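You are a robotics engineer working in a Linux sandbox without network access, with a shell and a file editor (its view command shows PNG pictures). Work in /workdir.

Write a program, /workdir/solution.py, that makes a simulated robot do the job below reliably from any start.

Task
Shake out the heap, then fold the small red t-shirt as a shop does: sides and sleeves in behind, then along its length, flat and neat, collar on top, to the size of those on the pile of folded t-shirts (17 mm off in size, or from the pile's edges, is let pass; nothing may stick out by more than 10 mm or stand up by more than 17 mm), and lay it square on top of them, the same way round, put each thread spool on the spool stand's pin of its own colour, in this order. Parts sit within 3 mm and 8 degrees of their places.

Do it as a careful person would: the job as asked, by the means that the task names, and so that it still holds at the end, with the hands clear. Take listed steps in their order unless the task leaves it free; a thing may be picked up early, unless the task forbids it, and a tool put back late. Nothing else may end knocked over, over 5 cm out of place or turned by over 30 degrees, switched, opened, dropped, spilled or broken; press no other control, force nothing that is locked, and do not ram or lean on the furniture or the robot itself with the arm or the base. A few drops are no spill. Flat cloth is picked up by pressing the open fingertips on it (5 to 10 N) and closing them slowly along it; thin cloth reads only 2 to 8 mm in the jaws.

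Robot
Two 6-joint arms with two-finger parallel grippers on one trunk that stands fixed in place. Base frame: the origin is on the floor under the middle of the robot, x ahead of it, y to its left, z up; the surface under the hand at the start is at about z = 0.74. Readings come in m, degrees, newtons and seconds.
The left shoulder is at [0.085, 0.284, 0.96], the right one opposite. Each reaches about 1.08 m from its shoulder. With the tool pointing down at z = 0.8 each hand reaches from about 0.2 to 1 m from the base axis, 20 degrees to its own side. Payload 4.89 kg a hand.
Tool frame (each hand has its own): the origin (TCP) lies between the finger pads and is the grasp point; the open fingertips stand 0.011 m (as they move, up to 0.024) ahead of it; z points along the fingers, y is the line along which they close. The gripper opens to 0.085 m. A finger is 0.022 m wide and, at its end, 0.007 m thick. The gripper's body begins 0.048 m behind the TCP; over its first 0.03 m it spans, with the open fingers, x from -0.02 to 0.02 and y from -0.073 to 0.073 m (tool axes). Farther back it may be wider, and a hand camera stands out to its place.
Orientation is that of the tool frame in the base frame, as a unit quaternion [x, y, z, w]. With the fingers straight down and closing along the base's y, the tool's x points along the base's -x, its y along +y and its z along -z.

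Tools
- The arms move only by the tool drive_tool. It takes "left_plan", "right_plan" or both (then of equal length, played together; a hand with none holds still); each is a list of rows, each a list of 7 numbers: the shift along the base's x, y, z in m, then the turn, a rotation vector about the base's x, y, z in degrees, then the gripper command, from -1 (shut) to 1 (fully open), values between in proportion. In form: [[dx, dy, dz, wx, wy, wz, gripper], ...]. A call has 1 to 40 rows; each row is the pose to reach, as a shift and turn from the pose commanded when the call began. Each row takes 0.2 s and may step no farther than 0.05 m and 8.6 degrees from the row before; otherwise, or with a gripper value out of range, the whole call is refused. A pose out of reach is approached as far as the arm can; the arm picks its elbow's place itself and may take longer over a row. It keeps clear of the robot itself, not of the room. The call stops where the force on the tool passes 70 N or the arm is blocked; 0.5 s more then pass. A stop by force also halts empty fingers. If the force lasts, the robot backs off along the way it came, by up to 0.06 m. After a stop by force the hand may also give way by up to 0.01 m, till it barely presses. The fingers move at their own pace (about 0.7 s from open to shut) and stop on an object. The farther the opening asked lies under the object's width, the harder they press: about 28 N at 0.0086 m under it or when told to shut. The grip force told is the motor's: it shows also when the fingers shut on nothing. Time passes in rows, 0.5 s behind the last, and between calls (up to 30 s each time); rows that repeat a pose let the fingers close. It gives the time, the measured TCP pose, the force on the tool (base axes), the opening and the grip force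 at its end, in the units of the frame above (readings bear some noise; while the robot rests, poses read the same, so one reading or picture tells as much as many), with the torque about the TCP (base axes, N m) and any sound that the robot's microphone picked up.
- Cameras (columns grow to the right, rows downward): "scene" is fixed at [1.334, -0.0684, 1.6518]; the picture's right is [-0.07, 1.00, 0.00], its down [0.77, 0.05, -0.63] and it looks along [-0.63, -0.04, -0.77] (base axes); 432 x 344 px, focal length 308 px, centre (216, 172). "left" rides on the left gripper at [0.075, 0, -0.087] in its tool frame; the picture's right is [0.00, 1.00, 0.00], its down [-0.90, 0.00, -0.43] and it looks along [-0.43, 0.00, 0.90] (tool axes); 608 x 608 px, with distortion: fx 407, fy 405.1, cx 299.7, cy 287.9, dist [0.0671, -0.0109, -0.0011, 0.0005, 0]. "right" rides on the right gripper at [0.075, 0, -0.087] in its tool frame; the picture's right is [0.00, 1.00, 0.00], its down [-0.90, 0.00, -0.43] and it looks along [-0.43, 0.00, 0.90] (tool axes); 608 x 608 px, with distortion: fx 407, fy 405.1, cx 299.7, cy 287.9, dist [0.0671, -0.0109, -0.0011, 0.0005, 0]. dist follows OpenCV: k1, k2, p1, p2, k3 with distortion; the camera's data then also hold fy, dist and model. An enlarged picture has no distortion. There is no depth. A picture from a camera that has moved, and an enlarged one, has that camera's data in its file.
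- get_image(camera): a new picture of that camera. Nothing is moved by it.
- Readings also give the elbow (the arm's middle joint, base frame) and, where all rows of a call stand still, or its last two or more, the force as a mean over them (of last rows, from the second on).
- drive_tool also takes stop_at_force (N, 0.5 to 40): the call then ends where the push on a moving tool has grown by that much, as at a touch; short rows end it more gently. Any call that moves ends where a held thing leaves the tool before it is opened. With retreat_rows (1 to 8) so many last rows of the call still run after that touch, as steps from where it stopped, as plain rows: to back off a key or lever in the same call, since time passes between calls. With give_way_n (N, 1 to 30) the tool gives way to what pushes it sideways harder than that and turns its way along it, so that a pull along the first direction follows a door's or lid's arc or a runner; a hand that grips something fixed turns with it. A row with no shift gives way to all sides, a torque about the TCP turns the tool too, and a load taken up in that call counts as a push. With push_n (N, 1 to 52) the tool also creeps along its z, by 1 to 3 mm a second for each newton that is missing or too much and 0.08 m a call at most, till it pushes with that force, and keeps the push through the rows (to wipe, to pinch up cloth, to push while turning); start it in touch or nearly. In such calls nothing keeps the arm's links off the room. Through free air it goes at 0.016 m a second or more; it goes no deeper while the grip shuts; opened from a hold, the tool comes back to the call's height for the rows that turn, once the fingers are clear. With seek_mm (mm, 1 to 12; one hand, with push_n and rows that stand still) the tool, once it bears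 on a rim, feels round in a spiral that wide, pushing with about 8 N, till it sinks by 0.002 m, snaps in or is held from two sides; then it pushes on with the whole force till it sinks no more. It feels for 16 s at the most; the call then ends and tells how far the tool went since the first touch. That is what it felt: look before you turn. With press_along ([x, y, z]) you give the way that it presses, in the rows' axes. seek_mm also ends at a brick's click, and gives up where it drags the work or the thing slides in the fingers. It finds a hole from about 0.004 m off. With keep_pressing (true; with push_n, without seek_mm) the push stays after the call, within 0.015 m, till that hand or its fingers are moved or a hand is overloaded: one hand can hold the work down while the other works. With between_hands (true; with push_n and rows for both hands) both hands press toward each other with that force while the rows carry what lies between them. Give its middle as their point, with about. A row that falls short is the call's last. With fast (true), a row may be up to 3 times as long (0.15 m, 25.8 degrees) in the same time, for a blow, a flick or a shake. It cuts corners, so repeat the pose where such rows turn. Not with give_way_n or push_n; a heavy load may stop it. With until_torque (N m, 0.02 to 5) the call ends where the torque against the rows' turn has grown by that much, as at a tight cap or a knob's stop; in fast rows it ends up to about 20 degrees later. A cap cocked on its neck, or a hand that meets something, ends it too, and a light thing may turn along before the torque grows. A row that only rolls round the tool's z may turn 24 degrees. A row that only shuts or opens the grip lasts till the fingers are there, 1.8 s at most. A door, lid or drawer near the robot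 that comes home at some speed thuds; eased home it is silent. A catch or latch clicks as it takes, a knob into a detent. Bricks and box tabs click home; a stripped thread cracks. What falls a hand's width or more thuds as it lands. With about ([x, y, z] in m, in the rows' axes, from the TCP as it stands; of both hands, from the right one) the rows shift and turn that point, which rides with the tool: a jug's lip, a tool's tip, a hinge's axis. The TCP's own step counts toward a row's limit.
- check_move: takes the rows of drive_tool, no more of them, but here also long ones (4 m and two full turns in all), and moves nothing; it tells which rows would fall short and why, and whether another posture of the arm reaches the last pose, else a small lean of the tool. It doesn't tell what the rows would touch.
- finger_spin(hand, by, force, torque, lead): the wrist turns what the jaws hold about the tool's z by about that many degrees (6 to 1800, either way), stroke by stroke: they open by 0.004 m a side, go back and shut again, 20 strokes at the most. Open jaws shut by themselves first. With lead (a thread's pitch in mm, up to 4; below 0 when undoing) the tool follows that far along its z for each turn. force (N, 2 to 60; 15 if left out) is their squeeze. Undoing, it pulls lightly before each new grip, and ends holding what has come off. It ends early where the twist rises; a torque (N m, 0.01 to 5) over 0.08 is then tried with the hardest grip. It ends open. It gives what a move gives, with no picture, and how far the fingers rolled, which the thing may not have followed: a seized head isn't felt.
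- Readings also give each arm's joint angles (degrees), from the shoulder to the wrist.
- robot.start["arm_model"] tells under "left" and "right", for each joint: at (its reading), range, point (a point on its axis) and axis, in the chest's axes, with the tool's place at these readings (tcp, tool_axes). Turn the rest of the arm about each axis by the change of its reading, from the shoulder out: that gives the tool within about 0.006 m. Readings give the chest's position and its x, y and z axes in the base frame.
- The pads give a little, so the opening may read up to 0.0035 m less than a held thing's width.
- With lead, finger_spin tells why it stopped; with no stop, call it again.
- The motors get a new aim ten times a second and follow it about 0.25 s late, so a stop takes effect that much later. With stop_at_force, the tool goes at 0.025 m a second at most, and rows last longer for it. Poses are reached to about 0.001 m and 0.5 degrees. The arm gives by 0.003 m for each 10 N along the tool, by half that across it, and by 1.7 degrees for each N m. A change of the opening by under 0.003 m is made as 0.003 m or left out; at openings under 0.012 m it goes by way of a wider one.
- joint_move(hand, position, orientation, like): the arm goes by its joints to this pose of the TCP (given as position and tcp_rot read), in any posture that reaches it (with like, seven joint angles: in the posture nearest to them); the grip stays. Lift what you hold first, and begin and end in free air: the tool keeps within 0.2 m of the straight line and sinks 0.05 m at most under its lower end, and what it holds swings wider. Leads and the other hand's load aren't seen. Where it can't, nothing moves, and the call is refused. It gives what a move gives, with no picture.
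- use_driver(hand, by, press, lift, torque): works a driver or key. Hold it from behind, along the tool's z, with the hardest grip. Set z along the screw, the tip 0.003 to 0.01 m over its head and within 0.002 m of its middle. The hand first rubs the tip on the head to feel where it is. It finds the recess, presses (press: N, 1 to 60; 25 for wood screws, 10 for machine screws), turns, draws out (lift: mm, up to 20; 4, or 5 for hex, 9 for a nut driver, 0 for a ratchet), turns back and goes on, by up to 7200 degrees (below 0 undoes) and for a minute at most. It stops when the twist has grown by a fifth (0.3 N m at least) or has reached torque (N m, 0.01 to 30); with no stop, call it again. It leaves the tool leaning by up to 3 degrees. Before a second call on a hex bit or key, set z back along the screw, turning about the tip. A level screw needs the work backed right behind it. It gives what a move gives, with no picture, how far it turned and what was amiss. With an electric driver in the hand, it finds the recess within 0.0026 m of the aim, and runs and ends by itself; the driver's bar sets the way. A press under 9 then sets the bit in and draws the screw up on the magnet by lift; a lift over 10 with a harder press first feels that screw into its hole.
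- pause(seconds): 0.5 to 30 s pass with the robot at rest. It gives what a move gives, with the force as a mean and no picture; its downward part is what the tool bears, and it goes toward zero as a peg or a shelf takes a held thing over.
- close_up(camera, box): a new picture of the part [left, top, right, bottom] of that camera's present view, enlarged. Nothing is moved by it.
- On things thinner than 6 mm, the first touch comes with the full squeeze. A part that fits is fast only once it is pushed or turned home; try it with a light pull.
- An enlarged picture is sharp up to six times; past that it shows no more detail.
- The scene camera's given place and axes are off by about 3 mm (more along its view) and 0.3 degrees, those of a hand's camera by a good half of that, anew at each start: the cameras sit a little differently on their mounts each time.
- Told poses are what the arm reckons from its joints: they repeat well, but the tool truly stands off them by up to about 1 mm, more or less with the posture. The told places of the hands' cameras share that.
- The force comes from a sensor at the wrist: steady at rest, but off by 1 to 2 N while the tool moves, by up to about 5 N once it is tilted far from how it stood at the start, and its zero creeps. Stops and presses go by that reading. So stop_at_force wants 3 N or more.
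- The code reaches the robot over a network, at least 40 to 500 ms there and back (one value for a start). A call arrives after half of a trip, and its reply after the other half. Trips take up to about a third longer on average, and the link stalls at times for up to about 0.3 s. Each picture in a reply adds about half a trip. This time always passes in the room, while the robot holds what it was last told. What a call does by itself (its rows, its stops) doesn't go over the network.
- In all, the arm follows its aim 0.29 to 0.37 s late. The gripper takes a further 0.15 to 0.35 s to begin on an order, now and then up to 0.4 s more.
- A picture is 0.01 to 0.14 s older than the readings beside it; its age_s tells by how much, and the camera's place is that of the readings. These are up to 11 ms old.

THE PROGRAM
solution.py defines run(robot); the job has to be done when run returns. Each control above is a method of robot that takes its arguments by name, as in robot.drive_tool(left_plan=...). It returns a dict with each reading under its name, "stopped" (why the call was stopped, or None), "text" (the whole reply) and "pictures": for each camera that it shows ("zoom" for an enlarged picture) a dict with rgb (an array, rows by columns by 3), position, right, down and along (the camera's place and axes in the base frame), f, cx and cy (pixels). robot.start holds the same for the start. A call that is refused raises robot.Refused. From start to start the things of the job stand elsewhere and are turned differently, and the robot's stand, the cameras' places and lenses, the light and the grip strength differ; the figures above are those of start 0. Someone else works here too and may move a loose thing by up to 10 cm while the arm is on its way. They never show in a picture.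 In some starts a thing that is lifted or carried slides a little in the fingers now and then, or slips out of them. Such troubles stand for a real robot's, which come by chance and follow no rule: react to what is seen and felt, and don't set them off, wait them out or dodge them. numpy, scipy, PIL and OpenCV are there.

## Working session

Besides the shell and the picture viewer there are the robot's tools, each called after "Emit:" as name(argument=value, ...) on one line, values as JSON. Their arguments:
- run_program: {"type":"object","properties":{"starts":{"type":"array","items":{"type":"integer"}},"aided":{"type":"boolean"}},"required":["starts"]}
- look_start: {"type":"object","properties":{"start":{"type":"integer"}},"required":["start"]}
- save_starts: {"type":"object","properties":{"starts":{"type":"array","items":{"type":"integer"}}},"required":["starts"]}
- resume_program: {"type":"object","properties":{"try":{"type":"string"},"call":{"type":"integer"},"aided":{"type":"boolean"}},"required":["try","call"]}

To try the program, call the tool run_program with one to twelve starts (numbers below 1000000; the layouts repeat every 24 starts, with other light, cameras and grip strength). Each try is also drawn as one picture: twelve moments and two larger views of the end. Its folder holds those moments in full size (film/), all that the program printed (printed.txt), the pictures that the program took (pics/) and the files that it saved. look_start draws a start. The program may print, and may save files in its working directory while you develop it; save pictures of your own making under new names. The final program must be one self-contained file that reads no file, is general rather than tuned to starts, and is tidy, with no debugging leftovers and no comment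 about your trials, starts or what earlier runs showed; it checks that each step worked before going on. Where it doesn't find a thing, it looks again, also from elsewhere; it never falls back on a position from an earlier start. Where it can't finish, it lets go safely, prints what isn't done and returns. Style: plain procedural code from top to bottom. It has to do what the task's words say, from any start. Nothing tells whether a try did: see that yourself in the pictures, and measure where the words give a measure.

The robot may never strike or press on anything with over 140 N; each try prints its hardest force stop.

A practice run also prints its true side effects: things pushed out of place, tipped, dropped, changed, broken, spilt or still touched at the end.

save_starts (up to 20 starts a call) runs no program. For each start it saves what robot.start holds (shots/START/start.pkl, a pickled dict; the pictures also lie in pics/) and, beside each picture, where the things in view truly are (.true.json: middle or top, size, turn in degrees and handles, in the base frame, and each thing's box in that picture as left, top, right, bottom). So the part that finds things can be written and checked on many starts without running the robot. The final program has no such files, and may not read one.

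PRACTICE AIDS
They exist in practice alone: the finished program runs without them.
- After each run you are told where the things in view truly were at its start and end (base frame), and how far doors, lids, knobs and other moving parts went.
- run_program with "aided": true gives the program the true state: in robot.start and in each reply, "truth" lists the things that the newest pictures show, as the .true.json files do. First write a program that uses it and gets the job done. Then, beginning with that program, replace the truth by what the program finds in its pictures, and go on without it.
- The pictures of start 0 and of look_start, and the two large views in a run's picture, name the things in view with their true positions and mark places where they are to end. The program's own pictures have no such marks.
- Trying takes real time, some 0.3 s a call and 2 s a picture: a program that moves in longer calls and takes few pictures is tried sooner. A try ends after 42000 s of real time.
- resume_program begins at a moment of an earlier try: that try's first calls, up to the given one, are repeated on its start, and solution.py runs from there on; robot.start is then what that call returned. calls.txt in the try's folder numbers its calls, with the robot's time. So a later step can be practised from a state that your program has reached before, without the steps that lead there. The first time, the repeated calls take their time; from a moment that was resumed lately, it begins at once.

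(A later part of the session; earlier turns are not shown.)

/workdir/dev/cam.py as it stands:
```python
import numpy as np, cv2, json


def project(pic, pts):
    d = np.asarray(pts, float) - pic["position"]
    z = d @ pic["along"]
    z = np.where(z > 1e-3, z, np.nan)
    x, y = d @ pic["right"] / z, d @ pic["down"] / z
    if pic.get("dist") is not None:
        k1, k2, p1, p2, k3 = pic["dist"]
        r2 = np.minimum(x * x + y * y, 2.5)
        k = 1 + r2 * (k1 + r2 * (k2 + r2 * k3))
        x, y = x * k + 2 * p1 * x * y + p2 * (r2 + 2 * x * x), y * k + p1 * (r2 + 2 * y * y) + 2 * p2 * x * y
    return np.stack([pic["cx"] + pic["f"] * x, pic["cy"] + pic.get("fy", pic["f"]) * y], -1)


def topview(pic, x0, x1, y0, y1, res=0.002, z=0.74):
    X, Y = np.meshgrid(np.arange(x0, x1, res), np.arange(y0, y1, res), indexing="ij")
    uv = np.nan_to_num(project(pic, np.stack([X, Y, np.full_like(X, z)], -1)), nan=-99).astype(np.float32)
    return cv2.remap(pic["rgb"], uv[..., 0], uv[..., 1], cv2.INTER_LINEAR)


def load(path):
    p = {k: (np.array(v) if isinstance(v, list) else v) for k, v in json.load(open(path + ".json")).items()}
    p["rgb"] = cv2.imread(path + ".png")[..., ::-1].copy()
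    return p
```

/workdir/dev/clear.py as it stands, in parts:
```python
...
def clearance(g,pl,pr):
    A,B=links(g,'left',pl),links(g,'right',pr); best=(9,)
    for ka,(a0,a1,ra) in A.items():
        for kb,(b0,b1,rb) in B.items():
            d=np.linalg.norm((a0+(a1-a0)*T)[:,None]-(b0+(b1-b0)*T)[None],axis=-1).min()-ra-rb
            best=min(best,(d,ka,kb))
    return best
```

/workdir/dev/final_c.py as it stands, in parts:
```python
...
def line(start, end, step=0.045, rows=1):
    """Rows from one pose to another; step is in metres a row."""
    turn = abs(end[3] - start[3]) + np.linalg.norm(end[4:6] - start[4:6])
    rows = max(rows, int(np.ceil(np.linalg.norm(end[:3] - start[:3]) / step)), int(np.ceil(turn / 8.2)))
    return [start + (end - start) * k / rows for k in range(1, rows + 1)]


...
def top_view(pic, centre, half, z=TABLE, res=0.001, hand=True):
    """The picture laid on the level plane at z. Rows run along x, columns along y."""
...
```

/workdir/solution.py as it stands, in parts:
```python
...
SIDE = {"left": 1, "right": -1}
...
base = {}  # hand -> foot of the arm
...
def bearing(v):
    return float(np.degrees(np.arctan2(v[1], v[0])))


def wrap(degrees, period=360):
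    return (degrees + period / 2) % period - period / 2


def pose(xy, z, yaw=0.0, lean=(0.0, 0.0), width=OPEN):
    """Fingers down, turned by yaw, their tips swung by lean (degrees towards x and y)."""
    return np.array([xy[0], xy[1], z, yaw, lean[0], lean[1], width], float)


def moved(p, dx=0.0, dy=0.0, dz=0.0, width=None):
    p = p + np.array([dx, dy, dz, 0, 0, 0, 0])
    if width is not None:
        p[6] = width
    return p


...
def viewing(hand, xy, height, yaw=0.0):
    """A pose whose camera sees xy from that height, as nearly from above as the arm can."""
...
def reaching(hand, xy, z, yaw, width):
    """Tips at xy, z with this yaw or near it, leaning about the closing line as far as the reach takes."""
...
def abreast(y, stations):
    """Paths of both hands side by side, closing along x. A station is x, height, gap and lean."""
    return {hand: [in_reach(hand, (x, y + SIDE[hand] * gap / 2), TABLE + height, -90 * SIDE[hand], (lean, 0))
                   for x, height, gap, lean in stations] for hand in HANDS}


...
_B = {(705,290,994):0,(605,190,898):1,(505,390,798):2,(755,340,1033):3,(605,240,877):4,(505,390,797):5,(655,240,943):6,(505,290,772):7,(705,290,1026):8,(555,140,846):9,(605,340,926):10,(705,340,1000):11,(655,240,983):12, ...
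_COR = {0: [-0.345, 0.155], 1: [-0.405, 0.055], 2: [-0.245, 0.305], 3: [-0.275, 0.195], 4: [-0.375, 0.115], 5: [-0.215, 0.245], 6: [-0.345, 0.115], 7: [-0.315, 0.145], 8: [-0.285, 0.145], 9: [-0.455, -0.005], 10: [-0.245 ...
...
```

View /workdir/view/m.png

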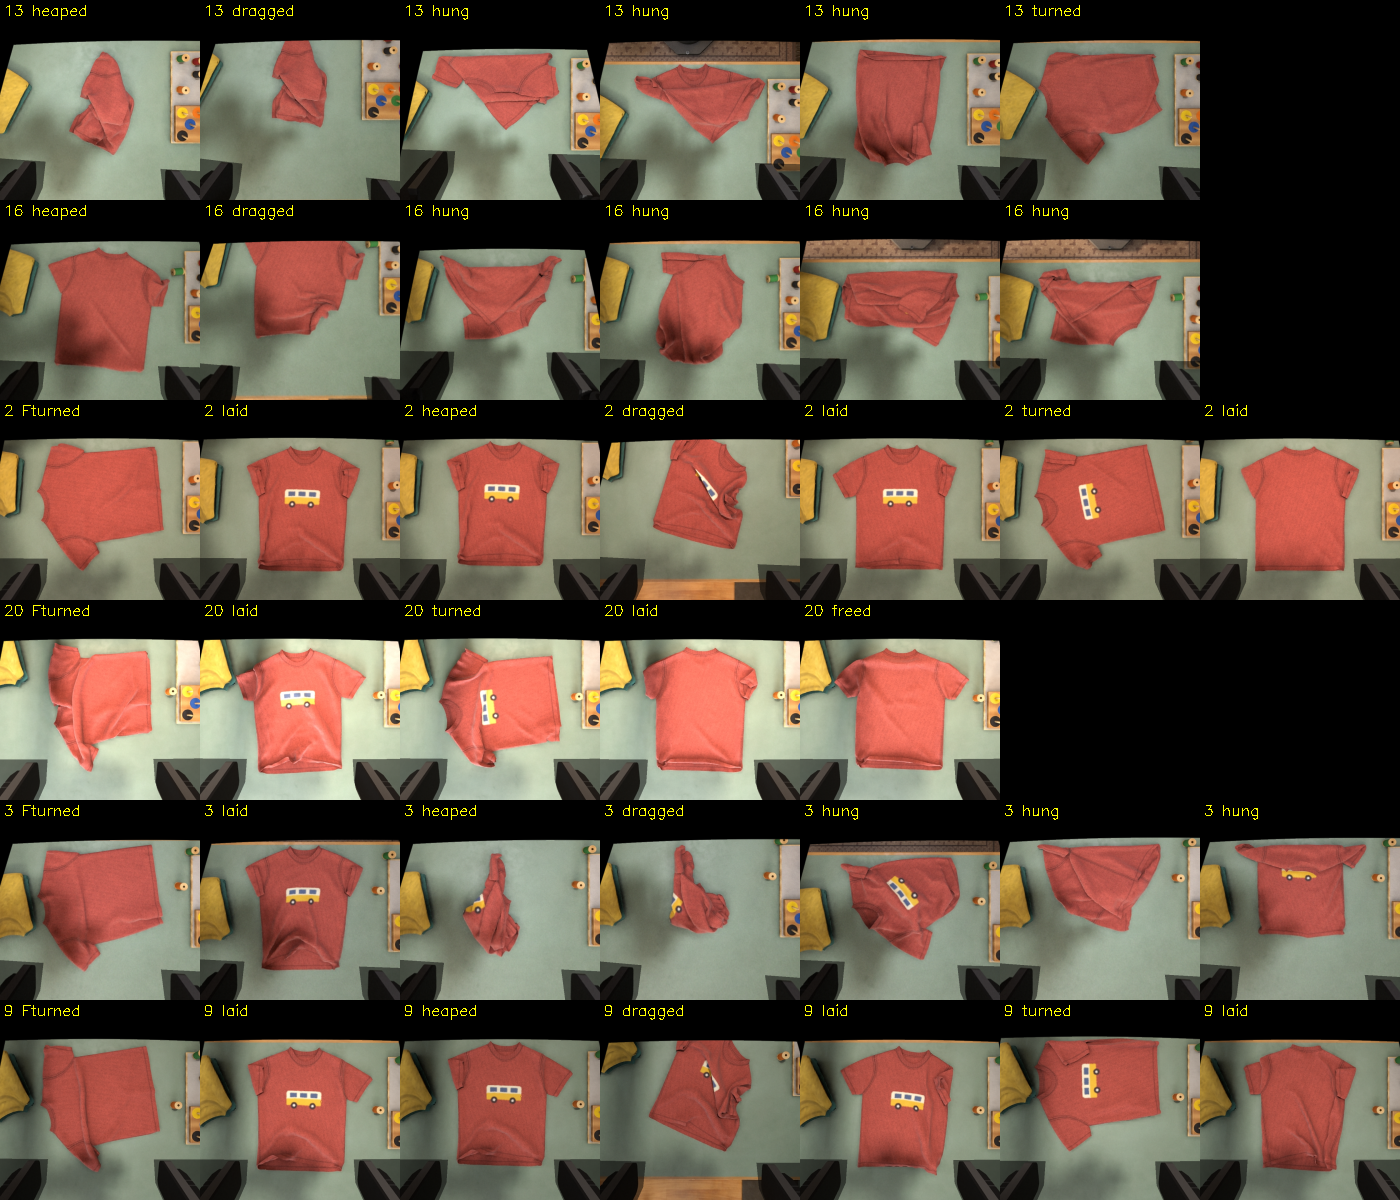

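```bash
cd /workdir && for s in 2 9 16 3 13; do echo == $s; grep -v TRUTH runs/031_start$s/log.txt | grep -B14 -m1 "SPOILED in" | grep -v close_up | awk '/get_image/{buf=""} {buf=buf $0 "\n"} END{printf "%s", buf}' | sed 's/drive_tool t=[0-9.]* real=[0-9]* //' | cut -c1-330 | head -8; done
```

```text
== 2
#59 get_image t=None real=1 {'camera': 'right'}
#60 rows=25 l[0.6702, 0.2319, 0.9477] w=0.0473 F=[0.5, -0.6, -0.7] r[0.4629, 0.1575, 0.9878] w=0.0451 F=[0.6, -0.3, -0.3] left hand out of reach, approached as far as the arm can: row 20 (row 20: the arm would meet the other arm; short by 0.01 m and 4.0 degrees) right hand out of reach, approached as far as the arm can: row 20 (
#61 rows=10 l[0.6741, 0.2287, 0.9406] w=0.0353 F=[-0.4, -1.1, 0.2] r[0.4564, 0.1665, 0.9591] w=0.0353 F=[0.5, 0.4, -0.1] left hand out of reach, approached as far as the arm can: row 1 (row 1: the arm would meet the other arm; short by 0.018 m and 5.0 degrees) right hand out of reach, approached as far as the arm can: row 1 (row
#62 rows=7 l[0.6741, 0.2285, 0.941] w=0.0305 F=[-0.1, -0.6, 0.3] r[0.4563, 0.1663, 0.9593] w=0.0283 F=[0.4, 0.0, -0.4] left hand out of reach, approached as far as the arm can: row 1 (row 1: the arm would meet the other arm; short by 0.021 m and 5.0 degrees) right hand out of reach, approached as far as the arm can: row 1 (row 1
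held {'left': (0.0305, 0.3), 'right': (0.0283, -0.4)}
#63 rows=10 l[0.674, 0.2287, 0.9409] w=0.0149 F=[-0.4, -0.8, -0.5] r[0.4562, 0.1664, 0.9593] w=0.0084 F=[0.3, 0.1, -0.1] left hand out of reach, approached as far as the arm can: row 1 (row 1: the arm would meet the other arm; short by 0.018 m and 5.0 degrees) right hand out of reach, approached as far as the arm can: row 1 (row
#64 rows=7 l[0.6738, 0.2286, 0.941] w=0.0295 F=[0.5, -0.7, -0.5] r[0.4561, 0.1663, 0.9593] w=0.0264 F=[0.7, 0.0, 0.0] left hand out of reach, approached as far as the arm can: row 1 (row 1: the arm would meet the other arm; short by 0.021 m and 5.0 degrees) right hand out of reach, approached as far as the arm can: row 1 (row 1:
held {'left': (0.0295, -0.5), 'right': (0.0264, 0.0)}
== 9
#59 get_image t=None real=1 {'camera': 'right'}
#60 rows=29 l[0.7274, -0.0594, 0.9296] w=0.0424 F=[-0.7, 0.7, -0.2] r[0.4878, -0.0489, 0.9454] w=0.0424 F=[0.0, 0.3, 0.2] left hand out of reach, approached as far as the arm can: row 25 (row 25: the arm would meet the other arm; short by 0.009 m and 3.0 degrees)
#61 rows=8 l[0.7305, -0.0633, 0.9216] w=0.0352 F=[-1.1, 0.9, 0.2] r[0.4869, -0.0466, 0.9376] w=0.0352 F=[-0.3, 0.5, 0.1] left hand out of reach, approached as far as the arm can: row 1 (row 1: the arm would meet the other arm; short by 0.022 m and 4.0 degrees) right hand out of reach, approached as far as the arm can: row 1 (row
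#62 rows=5 l[0.7305, -0.0633, 0.9216] w=0.0284 F=[-0.4, 0.9, 0.4] r[0.4869, -0.0466, 0.9376] w=0.0264 F=[-0.3, 0.8, 0.2] left hand out of reach, approached as far as the arm can: row 1 (row 1: the arm would meet the other arm; short by 0.024 m and 4.0 degrees) right hand out of reach, approached as far as the arm can: row 1 (row
held {'left': (0.0284, 0.4), 'right': (0.0264, 0.2)}
#63 rows=8 l[0.7305, -0.0633, 0.9217] w=0.0068 F=[-0.7, 0.7, 0.4] r[0.4869, -0.0466, 0.9377] w=0.0136 F=[-0.4, 0.6, 0.2] left hand out of reach, approached as far as the arm can: row 1 (row 1: the arm would meet the other arm; short by 0.02 m and 4.0 degrees) right hand out of reach, approached as far as the arm can: row 1 (row 
#64 rows=5 l[0.7305, -0.0633, 0.9217] w=0.0128 F=[-0.2, 1.0, 0.2] r[0.4869, -0.0466, 0.9377] w=0.0208 F=[-0.3, 0.6, -0.1] left hand out of reach, approached as far as the arm can: row 1 (row 1: the arm would meet the other arm; short by 0.024 m and 4.0 degrees) right hand out of reach, approached as far as the arm can: row 1 (ro
held {'left': (0.0128, 0.2), 'right': (0.0208, -0.1)}
== 16
#38 get_image t=None real=1 {'camera': 'right'}
#39 rows=25 l[0.795, 0.1425, 0.9526] w=0.0471 F=[0.4, 0.2, -0.6] r[0.6695, 0.058, 0.9989] w=0.0471 F=[0.3, -0.6, 0.9] left hand out of reach, approached as far as the arm can: row 19 (row 19: the arm would meet the other arm; short by 0.014 m and 4.0 degrees) right hand out of reach, approached as far as the arm can: row 19 (row
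#40 rows=11 l[0.7944, 0.1426, 0.9538] w=0.0353 F=[-0.4, 0.4, 0.2] r[0.6692, 0.0584, 1.0] w=0.0353 F=[0.0, -0.5, 0.0] stops so far: 2 stopped in row 2 (left hand): the arm was blocked (arm near the other arm); the commanded pose is now the measured one
#41 rows=8 l[0.7957, 0.1422, 0.953] w=0.0264 F=[-0.8, -0.4, -0.7] r[0.6697, 0.0587, 0.9981] w=0.0232 F=[0.7, -0.6, 0.5] left hand out of reach, approached as far as the arm can: row 2 (row 2: the arm would meet the other arm; short by 0.024 m and 5.0 degrees) right hand out of reach, approached as far as the arm can: row 2 (row 
held {'left': (0.0264, -0.7), 'right': (0.0232, 0.5)}
#42 rows=11 l[0.8074, 0.1349, 0.9398] w=0.0047 F=[-0.2, 0.1, -0.2] r[0.6667, 0.0707, 0.9667] w=0.0068 F=[0.3, -0.8, 0.5] left hand out of reach, approached as far as the arm can: row 1 (row 1: the arm would meet the other arm; short by 0.011 m and 3.0 degrees) right hand out of reach, approached as far as the arm can: row 1 (row
#43 rows=8 l[0.8074, 0.1349, 0.9399] w=0.0313 F=[-0.5, 0.7, -0.2] r[0.6667, 0.0706, 0.9668] w=0.0276 F=[0.0, -0.7, 0.7] left hand out of reach, approached as far as the arm can: row 1 (row 1: the arm would meet the other arm; short by 0.021 m and 5.0 degrees) right hand out of reach, approached as far as the arm can: row 1 (row 
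held {'left': (0.0313, -0.2), 'right': (0.0276, 0.7)}
== 3
#59 get_image t=None real=2 {'camera': 'right'}
#60 rows=21 l[0.6266, 0.1531, 0.9044] w=0.0355 F=[0.7, -0.2, 0.3] r[0.9682, -0.1482, 0.9074] w=0.0355 F=[-0.6, -0.2, 0.5] 
#61 rows=6 l[0.6268, 0.1534, 0.766] w=0.0355 F=[-0.7, 1.1, 6.1] r[0.9682, -0.1487, 0.7676] w=0.0355 F=[-0.5, -0.1, 1.1] 
#62 rows=2 l[0.6273, 0.1534, 0.7672] w=0.0035 F=[0.6, -0.2, 3.9] r[0.9676, -0.1485, 0.7692] w=0.0013 F=[-0.5, 0.3, 0.6] 
held {'left': (0.0035, 3.9), 'right': (0.0013, 0.6)}
#63 rows=11 l[0.7975, 0.1627, 1.2144] w=0.0032 F=[0.4, 0.0, -0.2] r[0.7983, -0.2784, 1.2136] w=0.0008 F=[-0.2, -0.1, -1.2] 
SPOILED in spread the shirt slipped out of the fingers
== 13
#38 get_image t=None real=1 {'camera': 'right'}
#39 rows=21 l[0.8725, 0.2025, 0.9082] w=0.0347 F=[0.1, -0.2, 0.2] r[0.5376, 0.2404, 0.9108] w=0.0339 F=[0.0, 0.4, 0.3] left hand out of reach, approached as far as the arm can: row 21 (row 21: the arm would meet the other arm; short by 0.01 m and 3.0 degrees) right hand out of reach, approached as far as the arm can: row 21 (row
#40 rows=6 l[0.8812, 0.1977, 0.7651] w=0.0347 F=[-0.5, -0.1, 2.8] r[0.535, 0.2458, 0.7664] w=0.0339 F=[0.0, 0.0, 4.5] 
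#41 rows=2 l[0.8812, 0.1982, 0.7669] w=0.0047 F=[-0.4, -0.5, 0.9] r[0.5352, 0.2457, 0.7674] w=0.0047 F=[0.0, -1.1, 3.5] 
held {'left': (0.0047, 0.9), 'right': (0.0047, 3.5)}
#42 rows=14 l[0.7654, 0.2259, 1.2126] w=0.0047 F=[-0.1, -0.8, -0.1] r[0.7633, -0.1248, 1.2142] w=0.0043 F=[0.4, -0.1, -0.2] 
#43 rows=7 l[0.7649, 0.2628, 1.2132] w=0.0000 F=[0.1, -0.6, 0.0] r[0.7648, -0.162, 1.2143] w=0.0043 F=[0.9, -0.4, -1.0] stopped in row 5 (left hand): the held thing left the tool; the commanded pose is now the measured one
stretched 0.412430029446918
```

```bash
cd /workdir && cat dev/clear.py; sed -n 40,60p dev/fake2.py; grep -n "def pinch" -A18 dev/p*.py | cut -d- -f3- | head -30; python3 - <<'P'
import glob,cv2,numpy as np,sys
sys.path[:0]=['/workdir/dev']; sys.dont_write_bytecode=True
import final_c as S
from cam import load
ims=[]
for f in sorted(glob.glob('runs/031_start13/pics/*_right.png'))[7:]:
    im=S.top_view(load(f[:-4]),(0.65,0.25),np.array([0.22,0.13]),0.745,0.0016)['rgb'].copy(); cv2.line(im,(int((0.305-0.12)/0.0016),0),(int((0.305-0.12)/0.0016),300),(0,0,255)); cv2.putText(im,f[-13:-10],(3,15),0,0.5,(255,255,0),1); ims.append(im[...,::-1])
cv2.imwrite('view/m.png',np.hstack(ims))
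P
```

```text
import numpy as np
def links(g,hand,p):
    unit,along,bearing,SIDE=g['unit'],g['along'],g['bearing'],g['SIDE']; b=g['base'][hand]; s=SIDE[hand]
    z=g['fingers'](p); wrist=p[:3]-0.242*z-b; r=np.hypot(*wrist[:2])
    heading=bearing(wrist)+s*np.degrees(np.arcsin(min(1,0.134/r))); across=np.append(along(heading+90),0); fw=np.append(along(heading),0)
    w2=wrist-0.1*unit(np.cross(z,across)); w1=w2+s*0.127*across
    a,h=w1@fw,w1[2]; d=min(np.hypot(a,h),0.816)
    ang=np.arctan2(h,a)+np.arccos(np.clip((0.425**2+d*d-0.392**2)/(2*0.425*d),-1,1))
    el=0.425*(np.cos(ang)*fw+[0,0,np.sin(ang)])
    cam=p[:3]+g['rotation'](p).apply([0.075,0,-0.095])-b
    L={'upper':(-s*0.138*across,el-s*0.138*across,0.055),'fore':(el,w1,0.04),'w1':(w1,w2,0.042),'w2':(w2-0.04*unit(wrist-w2),wrist,0.042),'w3':(wrist-0.04*z,wrist+0.17*z,0.042),'cam':(cam,cam-0.02*z,0.03)}
    return {k:(v[0]+b,v[1]+b,v[2]) for k,v in L.items()}
T=np.linspace(0,1,15)[:,None]
def clearance(g,pl,pr):
    A,B=links(g,'left',pl),links(g,'right',pr); best=(9,)
    for ka,(a0,a1,ra) in A.items():
        for kb,(b0,b1,rb) in B.items():
            d=np.linalg.norm((a0+(a1-a0)*T)[:,None]-(b0+(b1-b0)*T)[None],axis=-1).min()-ra-rb
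            best=min(best,(d,ka,kb))
    return best
    CL={}; _play=g['play']
    def play(tracks,**o):
        st=inspect.stack(); names=[x.function for x in st]
        who=[x for x in st if x.function in('drag_out','shake_out','lay_flat','free_sleeves','fold_side','draw_left','fold_length','stack_up')]
        if who and os.environ.get('CL'):
            key=who[0].function+str(who[0].frame.f_locals.get('own','')); n_=max(map(len,tracks.values()))
            for k in range(n_):
                P={h:(tracks[h][min(k,len(tracks[h])-1)] if h in tracks else g['aim'][h]) for h in('left','right')}
                c=clearance(g,P['left'],P['right']); CL[key]=min(CL.get(key,(9,)),(*c,who[0].lineno,k))
        return _play(tracks,**o)
    g['play']=play
    try: g['run'](f); print(n,'ok',f.st['time_s'],[l.strip()[:40] for l in open('log.txt') if l.startswith(('SPOILED','PUSH'))])
    except Exception: print(n); traceback.print_exc(limit=-3)
    if CL: print('   near %.2f'%R['near'],' | '.join('%s %d %s-%s L%d r%d'%(k,v[0]*1000,*v[1:]) for k,v in CL.items() if v[0]<0.08))
dev/p2.py:49:def pinch(spots, middle, rise=0.08):
    """Press the open fingertips on the cloth (hand -> pose) and shut them. A miss is tried nearer its middle."""
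    move({hand: moved(p, dz=rise) for hand, p in spots.items()})
    for _ in range(3):
        play({hand: route(hand, [moved(p, dz=0.03), moved(p, dz=0.012)]) + [moved(p, dz=0.004), p]
              for hand, p in spots.items()})
        tracks = {}
        for hand, p in spots.items():
            shut = moved(p, width=0.0)
            shut[:3] -= fingers(p) * (tip_length(0.0) - tip_length(p[6]) + 0.001)
            tracks[hand] = line(aim[hand], shut, rows=2)
        play(tracks)
        log("held", {h: (reading[h + "_width"], reading[h + "_contact_force"][2]) for h in spots})
        spots = {hand: moved(p, *0.005 * unit(middle - p[:2]), -0.0007) for hand, p in spots.items() if not has_cloth(hand)}
        if not spots:
            return
    raise Spoiled("the fingers did not get hold of the shirt")
```

View /workdir/view/m.png

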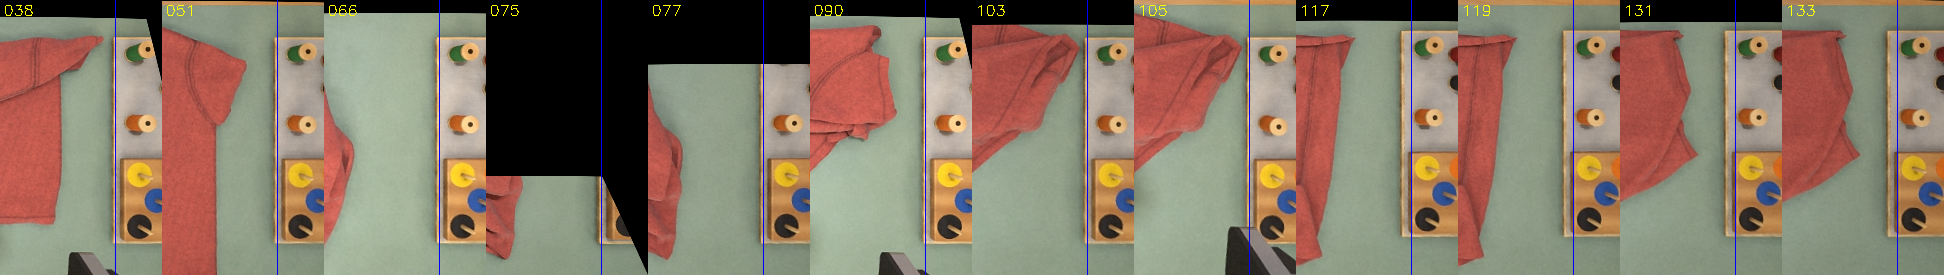

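```bash
cd /workdir && cat > dev/t37.py <<'P'
import glob,cv2,numpy as np,sys,re
sys.path[:0]=['/workdir/dev','/workdir']; sys.dont_write_bytecode=True
import solution as S
from clear import clearance
g=vars(S)
for h in S.HANDS: S.base[h]=np.array([0.06,0.42*S.SIDE[h],0.96])
B={v:k for k,v in S._B.items()}
def test(n,L,R,rise,yaws=None):
    near=B[n][0]/1000-0.225; lo,hi=S._COR[n]; c=np.array([max(near+(0.037 if near<0.5 else 0.027),0.345),min((lo+hi)/2,hi-0.25)])
    sp={'left':c+L,'right':c+R}; v=sp['left']-sp['right']
    try: G={h:S.reaching(h,sp[h],0.742,S.wrap(S.bearing(v)-90)-90*S.SIDE[h],0.035) for h in S.HANDS}
    except S.Spoiled: return 'out'
    a={'left':S.pose((0.45,max(c[1]+0.42,0.25)),1.05),'right':S.viewing('right',c+[0.18,0],0.56)}
    up=S.abreast(c[1],[(min(c[0]+0.3,0.8),0.45,min(np.linalg.norm(v),0.44),0)])
    W=[a,{h:S.moved(G[h],dz=rise) for h in G},G,{h:S.moved(G[h],dz=0.04) for h in G},{h:up[h][0] for h in G}]
    m=[min(clearance(g,*(p[h]+(q[h]-p[h])*t for h in S.HANDS))[0] for t in np.linspace(0,1,12)) for p,q in zip(W,W[1:])]
    return '%4d %4d %4d'%(m[0]*1e3,m[2]*1e3,m[3]*1e3)
for n in (2,9,16,13,3,20,1,7,12):
    print(n,'|'.join(test(n,np.array(L),np.array(R),r) for L,R,r in (((.43,.15),(.09,.2),.14),((.43,.15),(.05,.13),.14),((.43,.15),(.025,.08),.14),((.43,.15),(.025,.08),.08),((.09,.2),(.43,.15),.14),((.31,.21),(.05,.18),.14),((.28,-.24),(.04,-.18),.14))))
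P
python3 dev/t37.py
```

```text
2  -35    9  -25|  63   98   87|  76   97   97|  88   97   97| 131  131  124|  -7   -5   -5|  27   50   28
9   71  103   84| 134  150  148| 178  194  194| 178  194  194| 114  127  110|  78   80   76|out
16    0   61   22|  63  105   87| 101  130  126| 101  130  126|  36   36   36|  37   53   44|out
13    7   36   36|  27   35   35|  43   51   51|  45   51   51|  72   72   72|  20   40   29|   5   23   13
3  -13   39    2|  50   83   69|  86  114  105|  86  114  105|out|  31   48   39| -39  -39  -39
20   76   97   78| 139  154  141| 178  190  181| 178  190  181|  95  116  105|  93   93   91|out
1   43   90   68| 105  124  125| 149  162  163| 149  162  163| 131  130  118|  59   68   63|out
7  -17   -3   -9|  94  112  112| 131  147  147| 140  147  147| 153  153  126|  49   59   53|  18   18   18
12  -25  -16  -19|  82  110  110| 125  140  142| 125  140  142| 103  103   98|  45   60   52|out
```

```bash
cd /workdir && cp dev/final_c.py solution.py && md5sum solution.py && wc -l solution.py dev/p*.py && diff dev/old10_p2.py dev/p2.py
```

```text
74b0eca606e86dad7d8c733b9c1ee648  solution.py
  1392 solution.py
   274 dev/p0.py
   192 dev/p1.py
   586 dev/p2.py
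   127 dev/p3.py
   220 dev/p4.py
    37 dev/p5.py
  2828 total
160c160
<     grips = {hand: reaching(hand, spots[hand], z, bearing(-SIDE[hand] * v), width) for hand in HANDS}
---
>     grips = {hand: reaching(hand, spots[hand], z, wrap(bearing(v) - 90) - 90 * SIDE[hand], width) for hand in HANDS}
172c172
<     """Lift the shirt by two corners, shake it at this height and lay it down with the held edge nearest."""
---
>     """Lift the shirt by two corners (the left hand's first), shake it and lay it down with the held edge nearest."""
174c174
<     spots = {hand: inside(shirt, tip) for hand, tip in zip(HANDS, sorted(corners, key=lambda tip: -tip[1]))}
---
>     spots = {hand: inside(shirt, tip) for hand, tip in zip(HANDS, corners)}
274c274
<         return shake_out(room, shirt, ends_of(clear, left_of(hem)), 0.45), "turned"
---
>         return shake_out(room, shirt, ends_of(clear, left_of(hem))[::-1], 0.45), "turned"
277c277
<     return shake_out(room, shirt, corners, 0.35 if last == "dragged" else 0.45), "hung"
---
>     return shake_out(room, shirt, sorted(corners, key=lambda tip: -tip[1]), 0.35 if last == "dragged" else 0.45), "hung"
453c453
<     """The shirt on the pile: its box, its outline about the pile's middle, and what shows of print, creases and pile."""
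---
>     """The shirt on the pile: its box, its outline about the pile's middle, and what shows of print, creases and layers."""
457,459c457,459
<     ahead, aside = ((shirt["xy"] - stack["centre"]) @ stack[way] for way in ("u", "v"))
<     red, hull = red_mask(shirt), np.zeros(shirt["mask"].shape, np.uint8)
<     cv2.fillConvexPoly(hull, cv2.convexHull(cv2.findNonZero(shirt["mask"].astype(np.uint8))), 1)
---
>     ahead, aside = (shirt["xy"] - stack["centre"]) @ stack["u"], np.abs((shirt["xy"] - stack["centre"]) @ stack["v"])
>     red, hull = (red_mask(shirt) & shirt["mask"]).astype(np.uint8), np.zeros(shirt["mask"].shape, np.uint8)
>     cv2.fillConvexPoly(hull, cv2.convexHull(cv2.findNonZero(red)), 1)
461,462c461,464
<     creases = (cv2.erode((red & shirt["mask"]).astype(np.uint8), disc(6)) > 0) & (np.abs(ahead) < 0.048) & (shade > 0.15)
<     printed = (cv2.erode(hull, disc(10)) > 0) & ~red & (ahead < 0)
---
>     printed = (cv2.erode(hull, disc(10)) > red) & (ahead < 0)
>     creases = (cv2.erode(red, disc(6)) > 0) & (np.abs(ahead) < 0.048) & (shade > 0.15)
>     steps = (cv2.erode(red, disc(9)) > 0) & (np.abs(ahead - 0.01) < 0.06) & (aside > 0.06) & (shade > 0.12)
>     dents = (cv2.erode(hull, disc(12)) > shirt["mask"]) & (ahead > -0.02) & (aside > 0.055)
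465,466c467,470
<                  print=area(printed, shirt), chest=stack["length"] / 2 - ahead[printed & (np.abs(aside) < 0.01)].max(initial=-1),
<                  creases=area(creases, shirt), bare=largest(beside & yellow_mask(shirt), shirt, 0.009).any())
---
>                  print=area(printed, shirt), chest=stack["length"] / 2 - ahead[printed & (aside < 0.01)].max(initial=-1),
>                  creases=area(creases, shirt), ragged=area(steps, shirt) > 0.00009 or dents.any(),
>                  bare=largest(beside & yellow_mask(shirt), shirt, 0.009).any())
>     V["x"] = (int(steps.sum()), int(dents.sum()))
468d471
<     log("BARE", stack["bare"], stack["chest"])
567a571
>     expect(not stack["ragged"], "a layer sticks out at the shirt's side")
```

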